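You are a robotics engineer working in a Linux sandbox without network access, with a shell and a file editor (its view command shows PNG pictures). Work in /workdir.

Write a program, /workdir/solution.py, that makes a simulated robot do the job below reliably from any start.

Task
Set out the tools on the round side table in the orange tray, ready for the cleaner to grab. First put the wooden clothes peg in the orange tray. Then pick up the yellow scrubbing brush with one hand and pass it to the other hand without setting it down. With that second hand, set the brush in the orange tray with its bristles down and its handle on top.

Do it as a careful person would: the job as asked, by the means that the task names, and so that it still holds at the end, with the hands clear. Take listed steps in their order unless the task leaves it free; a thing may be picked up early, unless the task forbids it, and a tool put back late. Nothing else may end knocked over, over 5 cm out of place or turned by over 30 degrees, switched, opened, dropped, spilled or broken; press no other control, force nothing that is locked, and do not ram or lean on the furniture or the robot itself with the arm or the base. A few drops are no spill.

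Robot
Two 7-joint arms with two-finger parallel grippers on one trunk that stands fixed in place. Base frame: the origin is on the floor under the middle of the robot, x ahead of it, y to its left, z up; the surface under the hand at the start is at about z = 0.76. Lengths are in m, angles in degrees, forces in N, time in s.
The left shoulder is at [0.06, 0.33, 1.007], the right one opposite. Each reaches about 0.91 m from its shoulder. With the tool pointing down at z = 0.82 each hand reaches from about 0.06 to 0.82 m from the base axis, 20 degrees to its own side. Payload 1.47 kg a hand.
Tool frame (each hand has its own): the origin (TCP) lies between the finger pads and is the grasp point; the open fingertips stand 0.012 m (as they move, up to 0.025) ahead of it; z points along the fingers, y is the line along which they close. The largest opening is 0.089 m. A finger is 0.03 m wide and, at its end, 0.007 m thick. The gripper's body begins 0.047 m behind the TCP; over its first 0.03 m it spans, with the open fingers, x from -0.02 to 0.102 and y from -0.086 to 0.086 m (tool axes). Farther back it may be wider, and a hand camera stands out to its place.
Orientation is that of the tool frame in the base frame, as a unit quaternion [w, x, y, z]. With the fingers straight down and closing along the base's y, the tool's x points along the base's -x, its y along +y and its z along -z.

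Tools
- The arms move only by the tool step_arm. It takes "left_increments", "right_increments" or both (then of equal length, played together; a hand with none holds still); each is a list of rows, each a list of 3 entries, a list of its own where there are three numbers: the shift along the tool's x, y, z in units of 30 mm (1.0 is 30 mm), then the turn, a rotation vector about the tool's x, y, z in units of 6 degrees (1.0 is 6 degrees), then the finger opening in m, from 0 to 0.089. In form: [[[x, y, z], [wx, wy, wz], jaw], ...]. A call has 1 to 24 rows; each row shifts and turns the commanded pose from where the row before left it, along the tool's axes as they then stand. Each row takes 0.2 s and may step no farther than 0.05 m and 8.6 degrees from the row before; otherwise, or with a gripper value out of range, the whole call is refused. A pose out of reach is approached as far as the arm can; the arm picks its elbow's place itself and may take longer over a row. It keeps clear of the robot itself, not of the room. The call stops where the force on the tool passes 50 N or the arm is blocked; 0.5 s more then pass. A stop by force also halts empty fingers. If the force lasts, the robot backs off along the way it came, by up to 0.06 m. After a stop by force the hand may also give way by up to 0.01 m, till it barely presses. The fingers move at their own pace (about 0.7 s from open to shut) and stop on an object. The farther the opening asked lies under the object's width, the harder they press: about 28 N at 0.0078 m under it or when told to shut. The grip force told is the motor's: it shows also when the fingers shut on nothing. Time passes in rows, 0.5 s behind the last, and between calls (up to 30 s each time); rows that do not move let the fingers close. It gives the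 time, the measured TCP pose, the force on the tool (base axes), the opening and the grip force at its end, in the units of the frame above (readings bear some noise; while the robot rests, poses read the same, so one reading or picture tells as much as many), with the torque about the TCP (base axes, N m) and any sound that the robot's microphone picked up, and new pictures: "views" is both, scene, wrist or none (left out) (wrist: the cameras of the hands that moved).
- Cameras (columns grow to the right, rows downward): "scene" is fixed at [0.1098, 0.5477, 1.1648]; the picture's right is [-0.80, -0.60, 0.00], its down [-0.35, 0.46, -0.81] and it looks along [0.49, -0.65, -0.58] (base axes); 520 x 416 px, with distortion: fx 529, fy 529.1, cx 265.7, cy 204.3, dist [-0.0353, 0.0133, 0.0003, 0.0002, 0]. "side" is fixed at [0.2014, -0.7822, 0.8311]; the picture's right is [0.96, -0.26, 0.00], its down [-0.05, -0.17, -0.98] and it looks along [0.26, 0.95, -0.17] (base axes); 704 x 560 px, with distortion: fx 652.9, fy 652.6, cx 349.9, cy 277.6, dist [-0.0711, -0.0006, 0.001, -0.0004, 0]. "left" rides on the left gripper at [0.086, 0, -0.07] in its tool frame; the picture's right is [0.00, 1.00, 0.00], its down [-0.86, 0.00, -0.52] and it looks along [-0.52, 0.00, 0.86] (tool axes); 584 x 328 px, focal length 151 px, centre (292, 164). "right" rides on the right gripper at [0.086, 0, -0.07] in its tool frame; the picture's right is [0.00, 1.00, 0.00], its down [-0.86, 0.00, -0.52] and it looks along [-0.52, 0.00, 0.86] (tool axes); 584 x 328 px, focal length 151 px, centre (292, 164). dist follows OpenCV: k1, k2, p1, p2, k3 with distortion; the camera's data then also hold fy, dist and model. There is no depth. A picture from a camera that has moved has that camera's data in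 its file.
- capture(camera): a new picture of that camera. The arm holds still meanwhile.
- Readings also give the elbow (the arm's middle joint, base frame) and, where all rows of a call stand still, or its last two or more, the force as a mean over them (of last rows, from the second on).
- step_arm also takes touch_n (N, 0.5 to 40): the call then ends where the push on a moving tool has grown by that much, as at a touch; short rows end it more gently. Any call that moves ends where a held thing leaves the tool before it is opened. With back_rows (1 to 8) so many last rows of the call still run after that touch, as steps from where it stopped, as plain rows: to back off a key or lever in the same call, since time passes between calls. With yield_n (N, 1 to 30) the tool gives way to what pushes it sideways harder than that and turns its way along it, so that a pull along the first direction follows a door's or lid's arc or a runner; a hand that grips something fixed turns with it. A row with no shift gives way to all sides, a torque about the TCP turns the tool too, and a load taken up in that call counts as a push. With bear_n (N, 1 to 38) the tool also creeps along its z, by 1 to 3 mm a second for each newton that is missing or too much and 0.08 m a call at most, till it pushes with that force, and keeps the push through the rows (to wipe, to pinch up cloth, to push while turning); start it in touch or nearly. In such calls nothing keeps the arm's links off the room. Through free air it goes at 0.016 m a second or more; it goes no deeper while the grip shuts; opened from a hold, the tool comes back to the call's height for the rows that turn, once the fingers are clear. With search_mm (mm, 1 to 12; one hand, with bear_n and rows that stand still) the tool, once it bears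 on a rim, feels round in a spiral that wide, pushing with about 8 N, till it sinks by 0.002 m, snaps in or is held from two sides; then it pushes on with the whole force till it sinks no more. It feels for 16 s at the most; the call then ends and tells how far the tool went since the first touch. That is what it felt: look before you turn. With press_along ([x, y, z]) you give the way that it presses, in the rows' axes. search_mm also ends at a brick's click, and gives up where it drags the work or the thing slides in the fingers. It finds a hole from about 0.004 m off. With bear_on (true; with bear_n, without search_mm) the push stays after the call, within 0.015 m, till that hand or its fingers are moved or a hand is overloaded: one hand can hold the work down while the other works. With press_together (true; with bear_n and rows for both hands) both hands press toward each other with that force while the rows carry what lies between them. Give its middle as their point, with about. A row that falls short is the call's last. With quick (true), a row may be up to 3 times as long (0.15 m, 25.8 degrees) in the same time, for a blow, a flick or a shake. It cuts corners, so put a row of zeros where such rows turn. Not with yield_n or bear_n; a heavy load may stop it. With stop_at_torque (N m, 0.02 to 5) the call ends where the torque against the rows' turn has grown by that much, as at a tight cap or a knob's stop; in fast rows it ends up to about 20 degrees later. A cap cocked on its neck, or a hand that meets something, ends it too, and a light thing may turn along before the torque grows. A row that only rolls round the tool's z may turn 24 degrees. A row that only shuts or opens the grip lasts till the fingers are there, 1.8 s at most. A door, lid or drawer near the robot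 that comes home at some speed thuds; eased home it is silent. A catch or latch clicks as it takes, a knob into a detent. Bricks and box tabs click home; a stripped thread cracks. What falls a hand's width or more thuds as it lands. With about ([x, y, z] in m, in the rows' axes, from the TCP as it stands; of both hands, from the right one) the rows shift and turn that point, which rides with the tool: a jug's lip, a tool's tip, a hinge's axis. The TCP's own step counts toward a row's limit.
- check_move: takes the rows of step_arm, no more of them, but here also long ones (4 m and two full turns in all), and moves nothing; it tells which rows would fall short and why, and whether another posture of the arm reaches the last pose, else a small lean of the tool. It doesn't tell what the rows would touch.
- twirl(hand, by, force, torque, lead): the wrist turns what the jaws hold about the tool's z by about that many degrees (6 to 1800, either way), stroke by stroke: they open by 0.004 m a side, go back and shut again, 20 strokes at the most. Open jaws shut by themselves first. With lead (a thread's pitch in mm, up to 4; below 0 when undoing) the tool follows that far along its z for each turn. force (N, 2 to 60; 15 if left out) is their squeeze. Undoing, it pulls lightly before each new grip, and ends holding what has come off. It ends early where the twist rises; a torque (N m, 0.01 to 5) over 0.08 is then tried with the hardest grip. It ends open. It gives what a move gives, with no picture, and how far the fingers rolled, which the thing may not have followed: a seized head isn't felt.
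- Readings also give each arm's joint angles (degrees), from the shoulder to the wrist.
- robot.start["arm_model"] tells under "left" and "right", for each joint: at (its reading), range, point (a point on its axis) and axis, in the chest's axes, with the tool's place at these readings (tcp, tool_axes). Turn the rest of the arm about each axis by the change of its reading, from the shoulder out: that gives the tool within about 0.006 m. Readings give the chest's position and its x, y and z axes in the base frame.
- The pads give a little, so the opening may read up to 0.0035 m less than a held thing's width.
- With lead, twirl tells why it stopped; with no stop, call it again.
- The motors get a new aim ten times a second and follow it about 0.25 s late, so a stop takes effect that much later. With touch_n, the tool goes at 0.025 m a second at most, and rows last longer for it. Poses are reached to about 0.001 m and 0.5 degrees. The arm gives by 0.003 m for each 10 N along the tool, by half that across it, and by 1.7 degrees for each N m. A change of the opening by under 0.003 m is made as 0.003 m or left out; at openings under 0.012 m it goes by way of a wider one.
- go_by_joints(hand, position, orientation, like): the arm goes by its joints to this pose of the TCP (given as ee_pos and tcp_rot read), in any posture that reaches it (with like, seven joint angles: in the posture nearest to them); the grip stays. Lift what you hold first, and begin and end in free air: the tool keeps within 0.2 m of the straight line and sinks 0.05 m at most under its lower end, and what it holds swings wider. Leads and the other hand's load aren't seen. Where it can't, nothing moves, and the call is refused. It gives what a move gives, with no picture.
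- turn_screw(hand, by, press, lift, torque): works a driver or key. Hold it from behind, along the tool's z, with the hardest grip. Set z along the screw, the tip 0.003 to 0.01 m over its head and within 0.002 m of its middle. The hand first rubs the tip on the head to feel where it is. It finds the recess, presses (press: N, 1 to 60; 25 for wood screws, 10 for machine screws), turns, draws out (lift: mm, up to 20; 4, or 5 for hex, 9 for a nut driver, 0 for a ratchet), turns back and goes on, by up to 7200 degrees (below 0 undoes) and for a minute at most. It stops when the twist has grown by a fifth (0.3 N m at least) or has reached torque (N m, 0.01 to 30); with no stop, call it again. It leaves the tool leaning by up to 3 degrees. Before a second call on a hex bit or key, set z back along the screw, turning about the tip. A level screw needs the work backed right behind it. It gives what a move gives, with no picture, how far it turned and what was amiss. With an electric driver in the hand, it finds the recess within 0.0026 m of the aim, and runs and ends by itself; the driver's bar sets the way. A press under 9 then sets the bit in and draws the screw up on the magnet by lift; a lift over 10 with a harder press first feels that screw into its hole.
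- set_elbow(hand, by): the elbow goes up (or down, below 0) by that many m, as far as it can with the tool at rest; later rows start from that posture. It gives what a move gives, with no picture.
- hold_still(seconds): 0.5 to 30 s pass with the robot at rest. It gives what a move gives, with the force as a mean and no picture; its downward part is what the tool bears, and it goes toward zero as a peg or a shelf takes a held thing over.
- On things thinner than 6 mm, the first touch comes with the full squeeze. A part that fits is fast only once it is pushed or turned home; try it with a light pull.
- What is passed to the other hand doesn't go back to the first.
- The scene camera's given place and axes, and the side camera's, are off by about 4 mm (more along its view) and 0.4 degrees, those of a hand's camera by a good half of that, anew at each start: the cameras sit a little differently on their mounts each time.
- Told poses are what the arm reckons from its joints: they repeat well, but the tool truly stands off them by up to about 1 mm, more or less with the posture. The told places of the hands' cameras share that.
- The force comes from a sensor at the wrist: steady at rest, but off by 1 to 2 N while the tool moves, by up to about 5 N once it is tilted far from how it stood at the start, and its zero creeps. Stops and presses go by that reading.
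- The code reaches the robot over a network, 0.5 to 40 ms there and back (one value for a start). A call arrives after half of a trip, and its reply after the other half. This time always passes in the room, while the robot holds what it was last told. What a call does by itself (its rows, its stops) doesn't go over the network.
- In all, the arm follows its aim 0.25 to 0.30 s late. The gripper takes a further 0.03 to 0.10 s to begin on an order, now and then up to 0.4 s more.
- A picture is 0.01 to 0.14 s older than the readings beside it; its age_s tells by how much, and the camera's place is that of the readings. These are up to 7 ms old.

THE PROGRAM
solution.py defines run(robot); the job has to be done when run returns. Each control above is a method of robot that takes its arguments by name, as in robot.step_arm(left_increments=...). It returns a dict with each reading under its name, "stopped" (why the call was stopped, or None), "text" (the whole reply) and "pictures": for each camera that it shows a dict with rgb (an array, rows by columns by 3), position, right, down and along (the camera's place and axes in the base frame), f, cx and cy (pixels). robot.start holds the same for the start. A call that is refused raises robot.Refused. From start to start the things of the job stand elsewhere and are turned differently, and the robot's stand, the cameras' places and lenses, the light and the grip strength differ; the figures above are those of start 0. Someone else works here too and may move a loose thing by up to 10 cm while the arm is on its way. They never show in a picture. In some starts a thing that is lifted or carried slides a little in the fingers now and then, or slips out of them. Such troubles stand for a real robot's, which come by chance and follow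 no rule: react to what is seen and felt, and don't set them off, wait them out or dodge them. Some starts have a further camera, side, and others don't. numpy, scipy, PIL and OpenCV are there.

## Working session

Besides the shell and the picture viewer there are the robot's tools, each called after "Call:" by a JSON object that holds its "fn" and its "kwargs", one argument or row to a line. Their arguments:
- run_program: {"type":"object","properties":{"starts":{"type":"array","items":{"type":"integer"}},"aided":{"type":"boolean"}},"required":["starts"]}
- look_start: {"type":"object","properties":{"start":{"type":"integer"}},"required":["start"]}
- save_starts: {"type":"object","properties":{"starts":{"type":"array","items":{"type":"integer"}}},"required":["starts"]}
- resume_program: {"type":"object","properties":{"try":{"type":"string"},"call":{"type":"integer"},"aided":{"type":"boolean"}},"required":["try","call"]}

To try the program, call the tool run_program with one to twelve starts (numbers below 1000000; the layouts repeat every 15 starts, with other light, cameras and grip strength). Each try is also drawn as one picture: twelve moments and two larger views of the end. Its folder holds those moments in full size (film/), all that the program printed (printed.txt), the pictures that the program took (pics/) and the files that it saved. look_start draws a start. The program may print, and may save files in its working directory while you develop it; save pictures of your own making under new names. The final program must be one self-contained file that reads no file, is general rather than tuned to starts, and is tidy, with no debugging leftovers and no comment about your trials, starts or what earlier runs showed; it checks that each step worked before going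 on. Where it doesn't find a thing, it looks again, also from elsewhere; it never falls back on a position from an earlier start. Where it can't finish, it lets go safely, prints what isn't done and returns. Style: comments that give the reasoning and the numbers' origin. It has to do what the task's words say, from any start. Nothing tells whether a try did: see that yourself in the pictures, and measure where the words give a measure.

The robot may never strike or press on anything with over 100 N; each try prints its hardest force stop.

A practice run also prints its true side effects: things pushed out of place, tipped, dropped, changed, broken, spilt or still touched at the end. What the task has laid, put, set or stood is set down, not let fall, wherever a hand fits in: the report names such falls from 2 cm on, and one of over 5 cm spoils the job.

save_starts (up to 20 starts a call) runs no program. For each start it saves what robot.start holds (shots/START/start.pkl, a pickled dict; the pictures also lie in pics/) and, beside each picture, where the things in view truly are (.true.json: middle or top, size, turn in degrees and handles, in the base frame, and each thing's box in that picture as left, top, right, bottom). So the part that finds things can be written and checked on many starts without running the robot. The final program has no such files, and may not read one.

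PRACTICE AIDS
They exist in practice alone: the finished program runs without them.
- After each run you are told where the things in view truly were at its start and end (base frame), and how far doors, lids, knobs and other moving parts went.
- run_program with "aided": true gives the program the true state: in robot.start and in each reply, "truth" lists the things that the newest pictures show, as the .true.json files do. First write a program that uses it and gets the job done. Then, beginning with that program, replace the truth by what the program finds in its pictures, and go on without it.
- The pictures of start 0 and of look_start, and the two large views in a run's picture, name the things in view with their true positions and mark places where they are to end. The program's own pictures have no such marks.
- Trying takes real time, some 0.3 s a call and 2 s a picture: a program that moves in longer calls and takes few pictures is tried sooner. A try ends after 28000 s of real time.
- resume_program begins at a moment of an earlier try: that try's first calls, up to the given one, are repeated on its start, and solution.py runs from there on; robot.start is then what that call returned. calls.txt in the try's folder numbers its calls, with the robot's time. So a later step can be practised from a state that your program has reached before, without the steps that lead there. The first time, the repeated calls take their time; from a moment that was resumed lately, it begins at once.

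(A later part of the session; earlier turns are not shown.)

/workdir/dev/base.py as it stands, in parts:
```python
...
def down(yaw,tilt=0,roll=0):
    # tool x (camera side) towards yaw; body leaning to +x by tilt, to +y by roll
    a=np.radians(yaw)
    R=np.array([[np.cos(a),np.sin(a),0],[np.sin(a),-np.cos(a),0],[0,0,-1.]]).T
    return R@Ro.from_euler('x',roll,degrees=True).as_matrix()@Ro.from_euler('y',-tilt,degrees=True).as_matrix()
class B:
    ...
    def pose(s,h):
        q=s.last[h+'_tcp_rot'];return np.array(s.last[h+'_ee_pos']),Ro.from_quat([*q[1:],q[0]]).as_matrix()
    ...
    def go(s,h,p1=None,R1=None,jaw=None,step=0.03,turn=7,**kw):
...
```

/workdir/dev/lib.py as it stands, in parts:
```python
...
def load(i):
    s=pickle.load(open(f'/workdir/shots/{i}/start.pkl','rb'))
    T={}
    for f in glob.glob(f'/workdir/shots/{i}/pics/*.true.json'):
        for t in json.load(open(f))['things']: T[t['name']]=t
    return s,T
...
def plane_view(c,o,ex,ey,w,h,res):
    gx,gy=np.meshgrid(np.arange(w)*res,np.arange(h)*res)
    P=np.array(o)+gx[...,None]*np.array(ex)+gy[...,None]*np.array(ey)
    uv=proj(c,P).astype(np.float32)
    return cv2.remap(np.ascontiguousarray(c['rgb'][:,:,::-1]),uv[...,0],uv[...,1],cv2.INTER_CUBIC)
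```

```bash
cd /workdir; grep -v -E "^(right_|left_el|left_ee|left_tcp|left_joint|chest|t:)" runs/005_start3/printed.txt | cut -c1-700 | head -64
```

```text
right t 2.0 err [-0.4  0.2 -0.3] 0.1 None [-0.5, 0.4, 0.5] 0.0888 0.1 [-13.6, -11.1, 36.1, 159.0, 12.9, 30.6, -169.2]
left t 3.8 err [ 0.1 -0.6 -0.4] 0.2 None [-0.1, -0.2, 0.2] 0.0888 0.0 [53.8, 16.2, -20.0, 137.6, 11.9, 27.7, -156.0]
{'name': 'plastic tray', 'centre': [0.589, 0.175, 0.543], 'size': [0.27, 0.228, 0.045], 'yaw': -57.0, 'tilt': 0, 'foot_top_z': [0.521, 0.566]}
{'name': 'clothes peg', 'centre': [0.429, 0.042, 0.526], 'size': [0.072, 0.012, 0.01], 'yaw': -94.0, 'tilt': 0, 'foot_top_z': [0.521, 0.531]}
{'stopped': None, 'text': 'every row is in reach', 'every row is in reach': '', 'truth': [{'name': 'clothes peg', 'centre': [0.429, 0.042, 0.526], 'size': [0.072, 0.012, 0.01], 'yaw': -94.0, 'tilt': 0, 'foot_top_z': [0.521, 0.531]}, {'name': 'orange tray', 'top': [0.589, 0.175, 0.524], 'size': [0.226, 0.184], 'yaw': -57.0}, {'name': 'scrubbing brush', 'centre': [0.481, -0.064, 0.563], 'size': [0.163, 0.063, 0.084], 'yaw': 42.0, 'tilt': 0, 'foot_top_z': [0.521, 0.605], 'handles': [[0.474, -0.071, 0.596]]}, {'name': 'clear spray bottle trigger', 'centre': [0.685, 0.115, 0.675], 'handles': [[0.683, 0.111, 0.667]], 'moves': 'turns', 'axis': [0.88, -0.47, 0.0], 'pivot': [0.688, 0.12, 0.695], 'now
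{'stopped': None, 'text': 'left hand would fall short: row 2 (row 2: joint 7 at its end (1 is at the shoulder); short by 0.183 m and 40.0 degrees; no clear posture reaches the last pose from here)', 'left hand would fall short': 'row 2 (row 2: joint 7 at its end (1 is at the shoulder); short by 0.183 m and 40.0 degrees; no clear posture reaches the last pose from here)', 'truth': [{'name': 'clothes peg', 'centre': [0.429, 0.042, 0.526], 'size': [0.072, 0.012, 0.01], 'yaw': -94.0, 'tilt': 0, 'foot_top_z': [0.521, 0.531]}, {'name': 'orange tray', 'top': [0.589, 0.175, 0.524], 'size': [0.226, 0.184], 'yaw': -57.0}, {'name': 'scrubbing brush', 'centre': [0.481, -0.064, 0.563], 'size': [0.163, 0.
left t 5.7 err [ 0.3 -0.1  0.2] 0.2 None [0.1, -0.3, 0.2] 0.0888 0.1 [44.0, 46.2, -4.0, 122.1, 14.1, 12.0, -156.7]
left t 6.7 err [-0.2 -0.9  0.7] 0.1 None [0.1, -0.4, 0.3] 0.0888 0.0 [42.0, 56.1, -2.0, 116.6, 13.1, 7.3, -156.2]
left t 8.4 err [-0.4  1.3  8.4] 0.1 stopped in row 3 (left hand): the force on the tool changed by as much as was asked; the commanded pose now lies on the row's line, as far along as the tool got [0.0, 0.1, 1.4] 0.0888 0.1 [41.3, 59.1, -1.5, 114.8, 12.5, 6.1, -156.0]
left_wrist_force: [0.0, 0.1, 1.4]
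left_moment: [0.09, 0.02, -0.01]
left_grip_width: 0.0888
left_grasp_force: 0.1
left joints allow a turn about the tool's z of: [80.0, -360.0]
stopped in row 3 (left hand): the force on the tool changed by as much as was asked; the commanded pose now lies on the row's line, as far along as the tool got
left t 9.2 err [-0.6 -0.8  0. ] 0.0 None [0.0, -0.1, 0.2] 0.0888 0.2 [41.5, 57.5, -1.7, 115.9, 12.3, 6.6, -155.7]
left t 10.4 err [ 0.3 -0.3  0.2] 0.0 None [0.1, -0.1, 0.1] 0.072 21.8 [41.5, 57.5, -1.6, 115.9, 12.3, 6.6, -155.7]
left_wrist_force: [0.1, -0.1, 0.1]
left_mean force: [0.08, -0.14, 0.17]
left_moment: [0.01, 0.0, 0.01]
left_grip_width: 0.072
left_grasp_force: 21.8
left joints allow a turn about the tool's z of: [80.0, -360.0]
left t 11.8 err [-0.1  0.4 -0.4] 0.0 None [-0.2, -0.4, 0.1] 0.072 21.9 [42.4, 44.9, -3.0, 123.1, 10.3, 12.0, -153.9]
{'name': 'clothes peg', 'centre': [0.429, 0.043, 0.596], 'size': [0.072, 0.012, 0.01], 'yaw': -94.0, 'tilt': 0, 'foot_top_z': [0.591, 0.601]}
left t 14.3 err [-0.2  1.2  0.1] 0.4 None [0.0, 0.2, -0.1] 0.072 21.9 [21.0, 53.6, -11.1, 101.5, 19.7, 26.9, -150.1]
{'name': 'clothes peg', 'centre': [0.61, 0.238, 0.604], 'size': [0.072, 0.012, 0.01], 'yaw': -56.0, 'tilt': 0, 'foot_top_z': [0.599, 0.609]}
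left t 15.6 err [ 0.5 -0.5 -0.2] 0.2 None [-0.4, 0.2, -0.5] 0.072 21.5 [18.9, 63.0, -8.5, 95.5, 19.4, 23.0, -149.7]
left t 17.1 err [-0.4 -1.1 10.3] 0.2 stopped in row 3 (left hand): the force on the tool changed by as much as was asked; the commanded pose now lies on the row's line, as far along as the tool got [-0.2, 0.0, -0.1] 0.072 21.8 [18.3, 65.3, -7.8, 94.0, 19.0, 22.1, -149.4]
{'name': 'clothes peg', 'centre': [0.609, 0.236, 0.529], 'size': [0.072, 0.012, 0.01], 'yaw': -57.0, 'tilt': 0, 'foot_top_z': [0.524, 0.534]}
left t 18.1 err [ 0.1  0.  -0.1] 0.1 None [-0.1, 0.1, -0.1] 0.0888 0.1 [18.4, 65.3, -7.9, 94.0, 19.0, 22.1, -149.4]
left t 19.6 err [0.3 0.2 0.7] 0.1 None [-0.1, 0.1, 0.3] 0.0888 0.2 [21.2, 47.5, -11.6, 104.3, 16.9, 30.0, -148.3]
{'name': 'clothes peg', 'centre': [0.609, 0.236, 0.529], 'size': [0.072, 0.012, 0.01], 'yaw': -57.0, 'tilt': 0, 'foot_top_z': [0.524, 0.534]}
left t 22.0 err [ 0.5  0.9 -0.4] 0.4 None [0.0, -0.2, -0.1] 0.0888 0.0 [43.1, 8.1, -29.1, 149.8, 10.1, 23.6, -105.3]
{'name': 'scrubbing brush', 'centre': [0.481, -0.064, 0.563], 'size': [0.163, 0.063, 0.084], 'yaw': 42.0, 'tilt': 0, 'foot_top_z': [0.521, 0.605], 'handles': [[0.474, -0.071, 0.596]]}
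right t 23.8 err [ 0.5 -0.5 -0.7] 0.3 None [0.4, 0.4, 0.2] 0.0888 0.1 [-2.3, 18.4, 36.5, 138.0, -22.7, 29.2, -127.2]
right t 25.8 err [0.2 0.5 1. ] 0.5 None [0.0, -0.2, 0.4] 0.0601 0.1 [5.3, 36.9, 16.1, 131.7, -61.9, 6.0, -143.4]
right t 27.0 err [-0.3 -0.  -0.7] 0.3 None [0.5, 0.0, 0.2] 0.0601 0.0 [16.6, 50.0, 4.5, 121.0, -69.9, -0.2, -133.0]
right t 28.2 err [-0.4 -0.3  0. ] 0.0 None [-0.1, 0.5, 1.3] 0.0256 21.8 [16.8, 49.9, 4.3, 121.1, -70.0, -0.3, -132.7]
left_wrist_force: [-0.1, 0.1, -0.1]
left_mean force: [-0.31, 0.0, -0.12]
left_moment: [-0.01, -0.02, 0.0]
left_grip_width: 0.0888
left_grasp_force: 0.0
right joints allow a turn about the tool's z of: [360.0, -50.0]
right t 29.6 err [-0.1 -0.   0.2] 0.0 None [0.1, -0.1, -1.2] 0.0256 21.9 [5.1, 39.9, 17.4, 128.4, -61.6, 8.2, -143.6]
{'name': 'scrubbing brush', 'centre': [0.482, -0.063, 0.624], 'size': [0.163, 0.063, 0.084], 'yaw': 42.0, 'tilt': 0, 'foot_top_z': [0.582, 0.666], 'handles': [[0.475, -0.07, 0.657]]}
left_wrist_force: [-0.3, 0.1, -0.3]
left_moment: [-0.02, -0.05, 0.0]
left_grip_width: 0.0888
left_grasp_force: 0.0
right joints allow a turn about the tool's z of: [360.0, -40.0]
right t 31.1 err [0.8 0.1 0.7] 0.4 None [0.1, 0.9, -0.4] 0.0256 21.6 [-4.1, 50.6, 35.2, 117.0, -59.6, 21.5, -174.6]
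{'name': 'scrubbing brush', 'centre': [0.485, 0.017, 0.628], 'size': [0.163, 0.063, 0.084], 'yaw': 70.0, 'tilt': 1, 'foot_top_z': [0.586, 0.671], 'handles': [[0.482, 0.008, 0.661]]}
left t 33.5 err [-0.3  0.8  1. ] 0.1 None [0.2, -0.4, 0.3] 0.0601 0.0 [10.6, 46.4, -4.8, 105.1, 64.0, 68.0, -150.7]
every row is in reach
left t 35.3 err [ 0.4 -0.9 -0.5] 0.1 None [0.3, -1.3, 0.8] 0.0601 0.0 [16.1, 53.2, -0.5, 103.5, 71.3, 60.1, -153.2]
left t 36.7 err [0.4 0.3 0. ] 0.4 None [1.4, -0.6, 0.5] 0.026 21.7 [16.1, 53.2, -0.5, 103.4, 71.1, 60.1, -152.7]
left_wrist_force: [1.4, -0.6, 0.5]
left_mean force: [0.76, -0.54, 0.49]
left_moment: [0.06, -0.1, 0.09]
left_grip_width: 0.026
left_grasp_force: 21.7
left joints allow a turn about the tool's z of: [20.0, -330.0]
```

View /workdir/runs/005_start3/film.png

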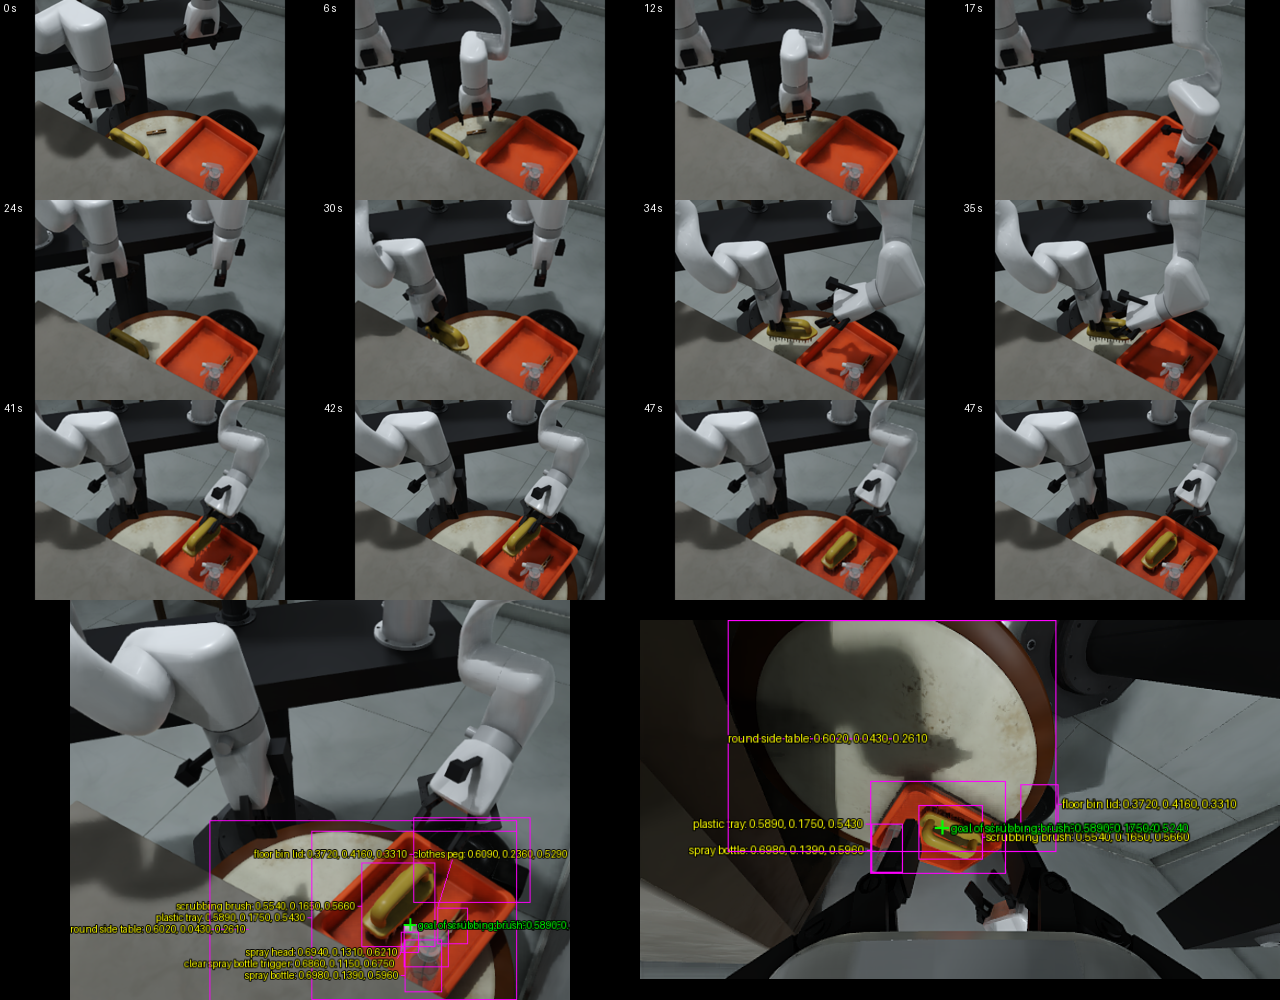

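```bash
cd /workdir; cat dev/base.py | sed 's/^        print(h,.t.,.*$/        s.note(h)/' > solution.py; cat >> solution.py <<'E'
def rz(a): return Ro.from_euler('z',a,degrees=True).as_matrix()
def run(robot):
    b=B(robot);K={};st=['start']
    def upd(tr,h):
        for t in tr:
            if t['name'] not in('clothes peg','scrubbing brush','plastic tray','spray bottle'):continue
            K[t['name']]=t
    prev={}
    def note(h):
        upd(b.last['truth'],h);p,R=b.pose(h);out=''
        for n,t in K.items():
            k=(tuple(t['centre']),t['yaw'],t['tilt'])
            if n in prev and prev[n]!=k:out+=f" | {n[-5:]} {k} rel {((np.array(k[0])-p)@R*1000).round()}"
            prev[n]=k
        if out or b.last['stopped']:print(b.last['t'],st[0],h[0],b.last[h+'_grip_width'],(b.last['stopped'] or '')[:90],[l for l in b.last['text'].split('\n') if 'sound' in l or 'heard' in l],out)
    b.note=note
    upd(robot.start['truth'],0)
    def T(n):
        return K[n]
    b.go('right',[0.36,-0.22,0.80]);b.go('left',[0.42,0.1,0.76],views='wrist')
    for k in range(3):
        peg=T('clothes peg');p=np.array(peg['centre'])
        yaw=(peg['yaw']-140)%180+140;st[0]='peg hover'
        b.go('left',p+[0,0,.15],down(yaw),0.04);b.go('left',p+[0,0,.08]);st[0]='peg down'
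        if T('clothes peg')['centre']!=peg['centre']:continue
        b.go('left',[p[0],p[1],.548])
        if T('clothes peg')['centre']!=peg['centre']:b.go('left',p+[0,0,.12]);continue
        break
    st[0]='peg grip';b.go('left',jaw=0.0);st[0]='peg lift'
    b.go('left',b.pose('left')[0]+[0,0,.07])
    tray=T('plastic tray');Rt=rz(tray['yaw']);tc=np.array(tray['centre']);tc[2]=.524
    q=tc+Rt@[-.04,.05,0];st[0]='peg carry'
    b.go('left',[q[0],q[1],.62],down(303));st[0]='peg lower'
    b.go('left',[q[0],q[1],.56]);b.go('left',[q[0],q[1],.545],touch_n=2,step=.01);st[0]='peg let go'
    b.go('left',jaw=0.03);b.go('left',[q[0],q[1],.66])
    b.go('left',[0.42,0.25,0.76],down(250));st[0]='br hover'
    b.go('right',[0.40,-0.08,0.76],views='wrist')
    for k in range(3):
        br=T('scrubbing brush');Rb=rz(br['yaw']);o=np.array(br['centre']);o[2]=.521
        yaw=(br['yaw']-75)%180+75;e=np.sign(np.cos(np.radians(yaw-br['yaw'])))
        g=o+Rb@[-.0095+e*.025,0,.075];R=down(yaw,10);st[0]='br hover'
        b.go('right',g-R[:,2]*.07,R,0.06)
        if T('scrubbing brush')['centre']!=br['centre']:continue
        st[0]='br down';b.go('right',g,R)
        if T('scrubbing brush')['centre']!=br['centre']:b.go('right',g-R[:,2]*.09);continue
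        break
    st[0]='br grip';b.go('right',jaw=0);st[0]='br lift'
    b.go('right',g+[0,0,.06])
    H=tc+[.0125-.13,-.1315-.06,0];H[2]=.66;st[0]='br carry'
    R=down(250,10);b.go('right',H,R)
    d=rz(70)[:,0];g2=H+d*.058;R2=down(250,-50);st[0]='meet'
    b.go('left',g2-R2[:,2]*.09,R2,.06)
    b.go('left',g2,R2,step=.02)
    b.go('left',jaw=0);st[0]='release'
    b.go('right',jaw=0.06);b.go('right',H-R[:,2]*.08);st[0]='carry2';b.go('left')
    tray=T('plastic tray');Rt=rz(tray['yaw']);tc=np.array(tray['centre']);tc[2]=.524
    q=tc+Rt@[-.0-.033,-.035,.075];R3=down(303,-50)
    b.go('left',[q[0],q[1],.67],R3);st[0]='lower'
    b.go('left',q+[0,0,.015]);b.go('left',q-[0,0,.01],touch_n=3,step=.01);st[0]='let go'
    b.go('left',jaw=.06);b.go('left',q-R3[:,2]*.07+[0,0,.02])
E
cat > dev/pr.sh <<'E'
for d in $(ls -d runs/* | tail -$1); do echo "== $d"; cut -c1-${2:-220} $d/printed.txt; done
E
```

```text
(no output)
```

Call:
{"fn": "run_program", "kwargs": {
  "starts": [18,33,48,63,78,93],
  "aided": true
}}

```text
start 18: the program ran to its end; ended at 47 s after 30 calls; force stops 0; side effects: none; picture: runs/006_start18/film.png
truly, at the start (base frame, m): clothes peg middle [0.429, 0.042, 0.526], turned -94.0 degrees; orange tray top [0.589, 0.175, 0.524], turned -57.0 degrees; scrubbing brush middle [0.481, -0.064, 0.563], turned 42.0 degrees; clear spray bottle trigger middle [0.685, 0.115, 0.675], turned to -0.0 degrees (shut 0.0, open 20.0); spray head middle [0.694, 0.131, 0.621], turned 62.0 degrees; plastic tray middle [0.589, 0.175, 0.543], turned -57.0 degrees; spray bottle middle [0.698, 0.139, 0.596], turned 62.0 degrees; round side table middle [0.602, 0.043, 0.261], turned -45.0 degrees
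truly, at the end (base frame, m): clothes peg middle [0.61, 0.236, 0.529], turned -57.0 degrees; orange tray top [0.589, 0.175, 0.524], turned -57.0 degrees; scrubbing brush middle [0.555, 0.165, 0.566], turned 123.0 degrees; plastic tray middle [0.589, 0.175, 0.543], turned -57.0 degrees; spray head middle [0.694, 0.131, 0.621], turned 62.0 degrees; clear spray bottle trigger middle [0.685, 0.115, 0.675], turned to -0.0 degrees (shut 0.0, open 20.0); spray bottle middle [0.698, 0.139, 0.596], turned 62.0 degrees; round side table middle [0.602, 0.043, 0.261], turned -45.0 degrees; floor bin lid middle [0.372, 0.416, 0.331], turned to -0.0 degrees (shut 0.0, open 98.0)
truly, parts that move: clear spray bottle trigger turns from 0 (shut) to 20 (open) degrees: -0 at the start, -0 to -0 on the way, -0 at the end; floor bin lid turns from 0 (shut) to 98 (open) degrees: -0 at the start, -0 to -0 on the way, -0 at the end
10.4 peg grip l 0.0125  []  | s peg ((0.43, 0.042, 0.526), -94.0, 0) rel [-0. -1. 22.]
11.7 peg lift l 0.0125  []  | s peg ((0.429, 0.042, 0.596), -94.0, 0) rel [ 0.  0. 22.]
14.9 peg carry l 0.0125  []  | s peg ((0.608, 0.235, 0.598), -57.0, 1) rel [ 0.  1. 22.]
16.8 peg lower l 0.0125  []  | s peg ((0.61, 0.236, 0.538), -57.0, 1) rel [ 0. -0. 22.]
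18.1 peg lower l 0.0125 stopped in row 2 (left hand): the force on the tool changed by as much as was asked; the c []  | s peg ((0.61, 0.236, 0.529), -57.0, 0) rel [ 0. -0. 22.]
29.6 br grip r 0.0256  []  | brush ((0.48, -0.063, 0.563), 42.0, 0) rel [-29.   1.  39.]
30.7 br lift r 0.0256  []  | brush ((0.481, -0.063, 0.623), 42.0, 0) rel [-29.   1.  39.]
32.2 br carry r 0.0256  []  | brush ((0.484, 0.017, 0.627), 70.0, 0) rel [-29.   0.  39.]
38.2 release r 0.0595  []  | brush ((0.484, 0.016, 0.627), 70.0, 0) rel [-28.  -0.  39.]
40.2 carry2 l 0.0259  []  | brush ((0.485, 0.016, 0.627), 70.0, 0) rel [-10.  -1.  39.]
42.5 carry2 l 0.0259  []  | brush ((0.554, 0.165, 0.638), 123.0, 1) rel [-10.  -0.  39.]
43.5 lower l 0.0259  []  | brush ((0.555, 0.164, 0.58), 123.0, 1) rel [-10.  -1.  39.]
45.0 lower l 0.0259 stopped in row 3 (left hand): the force on the tool changed by as much as was asked; the c []  | brush ((0.555, 0.165, 0.566), 123.0, 0) rel [-11.  -1.  39.]

start 33: the program ran to its end; ended at 57 s after 34 calls; force stops 0; side effects: none; picture: runs/006_start33/film.png
truly, at the start (base frame, m): clothes peg middle [0.429, 0.042, 0.526], turned -94.0 degrees; orange tray top [0.589, 0.175, 0.524], turned -57.0 degrees; scrubbing brush middle [0.481, -0.064, 0.563], turned 42.0 degrees; clear spray bottle trigger middle [0.685, 0.115, 0.675], turned to -0.0 degrees (shut 0.0, open 20.0); spray head middle [0.694, 0.131, 0.621], turned 62.0 degrees; round side table middle [0.602, 0.043, 0.261], turned -45.0 degrees; plastic tray middle [0.589, 0.175, 0.543], turned -57.0 degrees; spray bottle middle [0.698, 0.139, 0.596], turned 62.0 degrees
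truly, at the end (base frame, m): clothes peg middle [0.608, 0.235, 0.529], turned -57.0 degrees; orange tray top [0.589, 0.175, 0.524], turned -57.0 degrees; scrubbing brush middle [0.563, 0.149, 0.566], turned -57.0 degrees; plastic tray middle [0.589, 0.175, 0.543], turned -57.0 degrees; spray head middle [0.694, 0.131, 0.621], turned 62.0 degrees; clear spray bottle trigger middle [0.686, 0.115, 0.675], turned to -0.0 degrees (shut 0.0, open 20.0); spray bottle middle [0.698, 0.139, 0.596], turned 62.0 degrees; round side table middle [0.602, 0.043, 0.261], turned -45.0 degrees; floor bin lid middle [0.372, 0.416, 0.331], turned to -0.0 degrees (shut 0.0, open 98.0)
truly, parts that move: clear spray bottle trigger turns from 0 (shut) to 20 (open) degrees: -0 at the start, -0 to -0 on the way, -0 at the end; floor bin lid turns from 0 (shut) to 98 (open) degrees: -0 at the start, -0 to -0 on the way, -0 at the end
9.9 peg grip l 0.0123  []  | s peg ((0.428, 0.042, 0.526), -94.0, 0) rel [ 0.  1. 22.]
11.2 peg lift l 0.0123  []  | s peg ((0.429, 0.043, 0.596), -94.0, 0) rel [ 0. -0. 22.]
13.7 peg carry l 0.0123  []  | s peg ((0.609, 0.235, 0.597), -57.0, 0) rel [-0.  1. 22.]
14.6 peg lower l 0.0123  []  | s peg ((0.609, 0.234, 0.538), -57.0, 0) rel [ 0.  1. 23.]
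15.9 peg lower l 0.0123 stopped in row 2 (left hand): the force on the tool changed by as much as was asked; the c []  | s peg ((0.608, 0.235, 0.529), -57.0, 0) rel [ 0.  1. 22.]
25.6 br down r 0.0636  []  | brush ((0.464, -0.033, 0.563), 69.0, 1) rel [-36.  33.  42.]
27.3 br down r 0.0684  []  | brush ((0.443, 0.001, 0.563), 78.0, 0) rel [-43.  74. 129.]
34.3 br grip r 0.0255  []  | brush ((0.444, 0.001, 0.563), 78.0, 0) rel [-9.  1. 35.]
35.5 br lift r 0.0255  []  | brush ((0.443, 0.0, 0.623), 78.0, 0) rel [-10.   0.  35.]
41.6 br carry r 0.0255  []  | brush ((0.478, -0.001, 0.627), -110.0, 0) rel [-10.  -1.  35.]
47.5 release r 0.0601  []  | brush ((0.477, -0.001, 0.626), -110.0, 0) rel [-9.  1. 36.]
51.7 carry2 l 0.026  []  | brush ((0.563, 0.15, 0.637), -57.0, 0) rel [ 1.  0. 52.]
52.7 lower l 0.026  []  | brush ((0.564, 0.148, 0.58), -58.0, 0) rel [ 1.  1. 53.]
54.2 lower l 0.026 stopped in row 3 (left hand): the force on the tool changed by as much as was asked; the c []  | brush ((0.563, 0.149, 0.566), -57.0, 0) rel [ 1.  1. 52.]

start 48: the program ran to its end; ended at 46 s after 30 calls; force stops 0; side effects: none; picture: runs/006_start48/film.png
truly, at the start (base frame, m): clothes peg middle [0.429, 0.042, 0.526], turned -94.0 degrees; orange tray top [0.589, 0.175, 0.524], turned -57.0 degrees; scrubbing brush middle [0.481, -0.064, 0.563], turned 42.0 degrees; spray head middle [0.694, 0.131, 0.621], turned 62.0 degrees; clear spray bottle trigger middle [0.685, 0.115, 0.675], turned to -0.0 degrees (shut 0.0, open 20.0); spray bottle middle [0.698, 0.139, 0.596], turned 62.0 degrees; plastic tray middle [0.589, 0.175, 0.543], turned -57.0 degrees; round side table middle [0.602, 0.043, 0.261], turned -45.0 degrees
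truly, at the end (base frame, m): clothes peg middle [0.609, 0.235, 0.529], turned -57.0 degrees; orange tray top [0.589, 0.175, 0.524], turned -57.0 degrees; scrubbing brush middle [0.554, 0.164, 0.566], turned 123.0 degrees; plastic tray middle [0.589, 0.175, 0.543], turned -57.0 degrees; spray head middle [0.694, 0.131, 0.621], turned 62.0 degrees; clear spray bottle trigger middle [0.685, 0.115, 0.675], turned to -0.0 degrees (shut 0.0, open 20.0); spray bottle middle [0.698, 0.139, 0.596], turned 62.0 degrees; round side table middle [0.602, 0.043, 0.261], turned -45.0 degrees; floor bin lid middle [0.372, 0.416, 0.331], turned to -0.0 degrees (shut 0.0, open 98.0)
truly, parts that move: clear spray bottle trigger turns from 0 (shut) to 20 (open) degrees: -0 at the start, -0 to -0 on the way, -0 at the end; floor bin lid turns from 0 (shut) to 98 (open) degrees: -0 at the start, -0 to -0 on the way, -0 at the end
12.0 peg lift l 0.0124  []  | s peg ((0.428, 0.042, 0.596), -94.0, 0) rel [ 0. -0. 22.]
14.6 peg carry l 0.0124  []  | s peg ((0.61, 0.236, 0.598), -57.0, 0) rel [ 1.  0. 22.]
15.8 peg lower l 0.0124  []  | s peg ((0.61, 0.236, 0.538), -57.0, 0) rel [ 0. -0. 23.]
17.0 peg lower l 0.0124 stopped in row 2 (left hand): the force on the tool changed by as much as was asked; the c []  | s peg ((0.608, 0.236, 0.529), -57.0, 0) rel [-0. -0. 22.]
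18.2 peg let go l 0.0304  []  | s peg ((0.609, 0.235, 0.529), -57.0, 0) rel [-0.  0. 22.]
29.1 br lift r 0.0255  []  | brush ((0.481, -0.064, 0.624), 42.0, 0) rel [-29.   0.  37.]
30.5 br carry r 0.0255  []  | brush ((0.484, 0.018, 0.628), 69.0, 1) rel [-29.   0.  38.]
32.6 meet l 0.0605  []  | brush ((0.483, 0.018, 0.629), 70.0, 1) rel [-10.   1. 127.]
34.2 meet l 0.0605  []  | brush ((0.484, 0.018, 0.629), 70.0, 1) rel [-10.   0.  36.]
35.4 meet l 0.026  []  | brush ((0.484, 0.018, 0.628), 70.0, 1) rel [-11.  -0.  37.]
40.9 carry2 l 0.026  []  | brush ((0.553, 0.166, 0.641), 123.0, 1) rel [-10.  -1.  36.]
41.9 lower l 0.026  []  | brush ((0.554, 0.166, 0.582), 123.0, 1) rel [-10.   0.  37.]
43.5 lower l 0.026 stopped in row 3 (left hand): the force on the tool changed by as much as was asked; the c []  | brush ((0.554, 0.165, 0.567), 123.0, 0) rel [-10.  -0.  36.]
44.7 let go l 0.06  []  | brush ((0.554, 0.164, 0.566), 123.0, 0) rel [-10.   0.  38.]

start 63: the program ran to its end; ended at 45 s after 30 calls; force stops 0; side effects: none; picture: runs/006_start63/film.png
truly, at the start (base frame, m): clothes peg middle [0.429, 0.042, 0.526], turned -94.0 degrees; orange tray top [0.589, 0.175, 0.524], turned -57.0 degrees; scrubbing brush middle [0.481, -0.064, 0.563], turned 42.0 degrees; spray head middle [0.694, 0.131, 0.621], turned 62.0 degrees; clear spray bottle trigger middle [0.685, 0.115, 0.675], turned to -0.0 degrees (shut 0.0, open 20.0); spray bottle middle [0.698, 0.139, 0.596], turned 62.0 degrees; plastic tray middle [0.589, 0.175, 0.543], turned -57.0 degrees; round side table middle [0.602, 0.043, 0.261], turned -45.0 degrees
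truly, at the end (base frame, m): clothes peg middle [0.609, 0.236, 0.529], turned -57.0 degrees; orange tray top [0.589, 0.175, 0.524], turned -57.0 degrees; scrubbing brush middle [0.554, 0.164, 0.566], turned 123.0 degrees; plastic tray middle [0.589, 0.175, 0.543], turned -57.0 degrees; spray head middle [0.694, 0.131, 0.621], turned 62.0 degrees; clear spray bottle trigger middle [0.685, 0.115, 0.675], turned to -0.0 degrees (shut 0.0, open 20.0); spray bottle middle [0.698, 0.139, 0.596], turned 62.0 degrees; round side table middle [0.602, 0.043, 0.261], turned -45.0 degrees; floor bin lid middle [0.372, 0.416, 0.331], turned to -0.0 degrees (shut 0.0, open 98.0)
truly, parts that move: clear spray bottle trigger turns from 0 (shut) to 20 (open) degrees: -0 at the start, -0 to -0 on the way, -0 at the end; floor bin lid turns from 0 (shut) to 98 (open) degrees: -0 at the start, -0 to -0 on the way, -0 at the end
11.9 peg lift l 0.0124  []  | s peg ((0.429, 0.043, 0.596), -94.0, 0) rel [-0. -0. 23.]
14.2 peg carry l 0.0124  []  | s peg ((0.609, 0.235, 0.596), -57.0, 0) rel [ 0.  0. 22.]
15.3 peg lower l 0.0124  []  | s peg ((0.609, 0.236, 0.538), -57.0, 0) rel [ 0. -0. 22.]
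16.6 peg lower l 0.0124 stopped in row 2 (left hand): the force on the tool changed by as much as was asked; the c []  | s peg ((0.609, 0.237, 0.529), -57.0, 0) rel [-1. -0. 22.]
17.5 peg let go l 0.03  []  | s peg ((0.609, 0.236, 0.529), -57.0, 0) rel [ 0.  1. 22.]
28.4 br lift r 0.0256  []  | brush ((0.48, -0.064, 0.623), 42.0, 0) rel [-28.   0.  38.]
29.9 br carry r 0.0256  []  | brush ((0.484, 0.017, 0.628), 70.0, 0) rel [-29.   0.  38.]
32.0 meet l 0.06  []  | brush ((0.484, 0.016, 0.628), 70.0, 0) rel [ -8.  -2. 128.]
34.9 meet l 0.026  []  | brush ((0.483, 0.017, 0.628), 70.0, 0) rel [-9.  1. 38.]
36.0 release r 0.0596  []  | brush ((0.483, 0.017, 0.627), 70.0, 0) rel [-28.   2.  39.]
37.3 release r 0.0596  []  | brush ((0.483, 0.016, 0.627), 70.0, 0) rel [-29.  -0. 119.]
40.2 carry2 l 0.026  []  | brush ((0.554, 0.164, 0.639), 123.0, 1) rel [-9.  0. 38.]
41.1 lower l 0.026  []  | brush ((0.554, 0.163, 0.581), 123.0, 1) rel [-9.  0. 38.]
42.6 lower l 0.026 stopped in row 3 (left hand): the force on the tool changed by as much as was asked; the c []  | brush ((0.554, 0.164, 0.566), 123.0, 0) rel [-10.  -0.  38.]

start 78: the program ran to its end; ended at 44 s after 30 calls; force stops 0; side effects: none; picture: runs/006_start78/film.png
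truly, at the start (base frame, m): clothes peg middle [0.429, 0.042, 0.526], turned -94.0 degrees; orange tray top [0.589, 0.175, 0.524], turned -57.0 degrees; scrubbing brush middle [0.481, -0.064, 0.563], turned 42.0 degrees; clear spray bottle trigger middle [0.685, 0.115, 0.675], turned to -0.0 degrees (shut 0.0, open 20.0); spray head middle [0.694, 0.131, 0.621], turned 62.0 degrees; round side table middle [0.602, 0.043, 0.261], turned -45.0 degrees; plastic tray middle [0.589, 0.175, 0.543], turned -57.0 degrees; spray bottle middle [0.698, 0.139, 0.596], turned 62.0 degrees
truly, at the end (base frame, m): clothes peg middle [0.609, 0.236, 0.529], turned -57.0 degrees; orange tray top [0.589, 0.175, 0.524], turned -57.0 degrees; scrubbing brush middle [0.554, 0.163, 0.566], turned 123.0 degrees; plastic tray middle [0.589, 0.175, 0.543], turned -57.0 degrees; spray head middle [0.694, 0.131, 0.621], turned 62.0 degrees; clear spray bottle trigger middle [0.685, 0.115, 0.675], turned to -0.0 degrees (shut 0.0, open 20.0); spray bottle middle [0.698, 0.139, 0.596], turned 62.0 degrees; round side table middle [0.602, 0.043, 0.261], turned -45.0 degrees; floor bin lid middle [0.372, 0.416, 0.331], turned to -0.0 degrees (shut 0.0, open 98.0)
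truly, parts that move: clear spray bottle trigger turns from 0 (shut) to 20 (open) degrees: -0 at the start, -0 to -0 on the way, -0 at the end; floor bin lid turns from 0 (shut) to 98 (open) degrees: -0 at the start, -0 to -0 on the way, -0 at the end
11.0 peg lift l 0.0123  []  | s peg ((0.429, 0.043, 0.597), -94.0, 0) rel [-0. -1. 22.]
13.3 peg carry l 0.0123  []  | s peg ((0.609, 0.235, 0.597), -57.0, 1) rel [-0.  0. 22.]
14.3 peg lower l 0.0123  []  | s peg ((0.61, 0.236, 0.538), -57.0, 0) rel [-0.  0. 22.]
15.6 peg lower l 0.0123 stopped in row 2 (left hand): the force on the tool changed by as much as was asked; the c []  | s peg ((0.609, 0.236, 0.529), -57.0, 0) rel [-0.  1. 22.]
26.4 br grip r 0.0255  []  | brush ((0.48, -0.064, 0.563), 42.0, 0) rel [-27.   0.  38.]
27.5 br lift r 0.0255  []  | brush ((0.48, -0.065, 0.623), 42.0, 0) rel [-28.  -0.  38.]
29.1 br carry r 0.0255  []  | brush ((0.484, 0.016, 0.628), 70.0, 0) rel [-28.   0.  38.]
31.2 meet l 0.06  []  | brush ((0.484, 0.016, 0.628), 70.0, 1) rel [-10.  -1. 128.]
33.9 meet l 0.0261  []  | brush ((0.483, 0.016, 0.628), 70.0, 1) rel [-8.  0. 39.]
35.0 release r 0.0597  []  | brush ((0.483, 0.017, 0.628), 70.0, 1) rel [-28.   2.  39.]
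36.2 release r 0.0597  []  | brush ((0.482, 0.016, 0.628), 70.0, 1) rel [-27.   1. 118.]
36.9 carry2 l 0.0261  []  | brush ((0.483, 0.016, 0.628), 70.0, 1) rel [-8. -0. 38.]
39.0 carry2 l 0.0261  []  | brush ((0.554, 0.164, 0.64), 123.0, 0) rel [-8.  0. 38.]
40.0 lower l 0.0261  []  | brush ((0.555, 0.163, 0.581), 123.0, 0) rel [-9.  0. 38.]
41.6 lower l 0.0261 stopped in row 3 (left hand): the force on the tool changed by as much as was asked; the c []  | brush ((0.555, 0.163, 0.566), 123.0, 0) rel [-8. -0. 39.]
42.7 let go l 0.06  []  | brush ((0.554, 0.163, 0.566), 123.0, 0) rel [-8.  1. 38.]

start 93: the program ran to its end; ended at 54 s after 34 calls; force stops 0; side effects: spray tipped; spray was pushed out of place; picture: runs/006_start93/film.png
truly, at the start (base frame, m): clothes peg middle [0.429, 0.042, 0.526], turned -94.0 degrees; orange tray top [0.589, 0.175, 0.524], turned -57.0 degrees; scrubbing brush middle [0.481, -0.064, 0.563], turned 42.0 degrees; clear spray bottle trigger middle [0.685, 0.115, 0.675], turned to -0.0 degrees (shut 0.0, open 20.0); spray head middle [0.694, 0.131, 0.621], turned 62.0 degrees; plastic tray middle [0.589, 0.175, 0.543], turned -57.0 degrees; round side table middle [0.602, 0.043, 0.261], turned -45.0 degrees; spray bottle middle [0.698, 0.139, 0.596], turned 62.0 degrees
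truly, at the end (base frame, m): clothes peg middle [0.505, 0.047, 0.526], turned -101.0 degrees; orange tray top [0.585, 0.182, 0.524], turned -62.0 degrees; scrubbing brush middle [0.552, 0.175, 0.566], turned 123.0 degrees; plastic tray middle [0.585, 0.182, 0.543], turned -62.0 degrees; spray head middle [0.615, 0.071, 0.578], turned 61.0 degrees; clear spray bottle trigger middle [0.579, 0.029, 0.586], turned to -0.0 degrees (shut 0.0, open 20.0); spray bottle middle [0.632, 0.091, 0.574], turned 61.0 degrees; round side table middle [0.602, 0.043, 0.261], turned -45.0 degrees; floor bin lid middle [0.372, 0.416, 0.331], turned to -0.0 degrees (shut 0.0, open 98.0)
truly, parts that move: clear spray bottle trigger turns from 0 (shut) to 20 (open) degrees: -0 at the start, -0 to -0 on the way, -0 at the end; floor bin lid turns from 0 (shut) to 98 (open) degrees: -0 at the start, -0 to -0 on the way, -0 at the end
8.8 peg down l 0.0403  []  | s peg ((0.445, 0.042, 0.526), -94.0, 1) rel [ -2. -15.  23.]
10.2 peg down l 0.0403  []  | s peg ((0.504, 0.048, 0.526), -101.0, 180) rel [-11. -74. 120.]
13.5 peg down l 0.0449  []  |  tray ((0.578, 0.179, 0.567), -60.0, 15) rel [-143.  -43.  -12.] | ottle ((0.618, 0.103, 0.622), 81.0, 38) rel [-76. -98. -66.]
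19.1 peg grip l 0.0329  []  | s peg ((0.504, 0.048, 0.528), -101.0, 161) rel [-1.  3. 26.] |  tray ((0.584, 0.181, 0.543), -62.0, 0) rel [-147.  -51.   11.] | ottle ((0.631, 0.091, 0.574), 69.0, 63) rel [ -67. -114.  -19.]
20.4 peg lift l 0.0329  []  | s peg ((0.505, 0.047, 0.526), -101.0, 180) rel [ 1. -1. 92.] |  tray ((0.584, 0.182, 0.543), -62.0, 0) rel [-146.  -53.   75.] | ottle ((0.632, 0.091, 0.574), 61.0, 63) rel [ -66. -117.   44.]
24.6 peg lower l 0.0329 stopped in row 2 (left hand): the force on the tool changed by as much as was asked; the c []  |  tray ((0.585, 0.182, 0.543), -62.0, 0) rel [37. 53. 12.]
35.9 br grip r 0.0257  []  | brush ((0.48, -0.064, 0.563), 42.0, 0) rel [-28.   0.  38.]
37.2 br lift r 0.0257  []  | brush ((0.481, -0.064, 0.623), 42.0, 0) rel [-28.   0.  39.]
38.6 br carry r 0.0257  []  | brush ((0.479, 0.022, 0.627), 70.0, 0) rel [-27.  -0.  39.]
40.9 meet l 0.06  []  | brush ((0.478, 0.023, 0.627), 70.0, 0) rel [-11.   1. 130.]
43.8 meet l 0.0259  []  | brush ((0.478, 0.022, 0.627), 70.0, 0) rel [-9. -1. 39.]
45.0 release r 0.0595  []  | brush ((0.478, 0.023, 0.627), 70.0, 0) rel [-28.   1.  39.]
46.1 release r 0.0595  []  | brush ((0.478, 0.022, 0.627), 70.0, 0) rel [-28.   0. 118.]
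49.2 carry2 l 0.0259  []  | brush ((0.552, 0.176, 0.638), 123.0, 0) rel [-10.  -0.  39.]
50.2 lower l 0.0259  []  | brush ((0.552, 0.175, 0.582), 123.0, 0) rel [-10.  -0.  38.]
51.7 lower l 0.0259 stopped in row 3 (left hand): the force on the tool changed by as much as was asked; the c []  | brush ((0.552, 0.175, 0.566), 123.0, 0) rel [-10.  -0.  39.]
```

```bash
cd /workdir; cat > dev/room.py <<'E'
import sys;sys.path.insert(0,'dev')
from lib import *
U=np.array([1,-1,0])/2**.5;V=np.array([1,1,0])/2**.5
# counter top edge: in top-down views at z=.76 find the edge's apparent u, regress on the view slope
A=[];b=[]
for i in range(60):
    s,T=load(i);c=np.array(T['plastic tray']['centre'])+[.0125,-.1315,0];c[2]=.76
    for cam in('scene','right','side'):
        p=s['pictures'][cam];d=p['position']-c;uc=d@U
        if uc<0.11 or d[2]<0.1:continue
        im=plane_view(p,c+0.05*U+0.12*V,U,-V,100,300,0.001).astype(float)
        ok=im.min((1,2))>0
        if ok.sum()<50:continue
        g=np.median(np.abs(np.diff(im[ok],axis=1)).sum(2),0);k=g.argmax()
        if g[k]>12:A.append([1,(.09-uc)/d[2]]);b.append(.05+(k+.5)*.001)
A=np.array(A);b=np.array(b);x=np.linalg.lstsq(A,b,rcond=None)[0];print(len(b),x,np.std(A@x-b),A[:,1].min())
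ims=[]
for i,cam,u in ((2,'side',.09),(2,'side',.13),(8,'scene',.13)):
    s,T=load(i);c=np.array(T['plastic tray']['centre'])+[.0125,-.1315,0];c[2]=.85
    im=cv2.convertScaleAbs(plane_view(s['pictures'][cam],c+u*U+0.4*V,-V,[0,0,-1],450,200,0.002),alpha=2.5)
    for k in range(0,450,25):
        cv2.line(im,(k,0),(k,399),(0,255*(k==200),120),1);cv2.line(im,(0,k),(449,k),(0,0,120),1)
    ims.append(im)
i2=[]
for i,cam,v in ((0,'side',-.38),(7,'side',-.38),(3,'side',-.34)):
    s,T=load(i);c=np.array(T['plastic tray']['centre'])+[.0125,-.1315,0];c[2]=.85
    im=cv2.convertScaleAbs(plane_view(s['pictures'][cam],c+v*V-.1*U,U,[0,0,-1],450,200,0.001),alpha=2.5)
    for k in range(0,450,50):
        cv2.line(im,(k,0),(k,399),(0,255*(k==100),120),1);cv2.line(im,(0,k),(449,k),(0,0,120),1)
    i2.append(im)
cv2.imwrite('dev/m1.png',np.vstack([np.hstack(ims),np.hstack(i2)]))
E
python3 dev/room.py
```

```text
31 [ 0.08458471 -0.00989121] 0.007556460780208367 -0.7252663630265009
```

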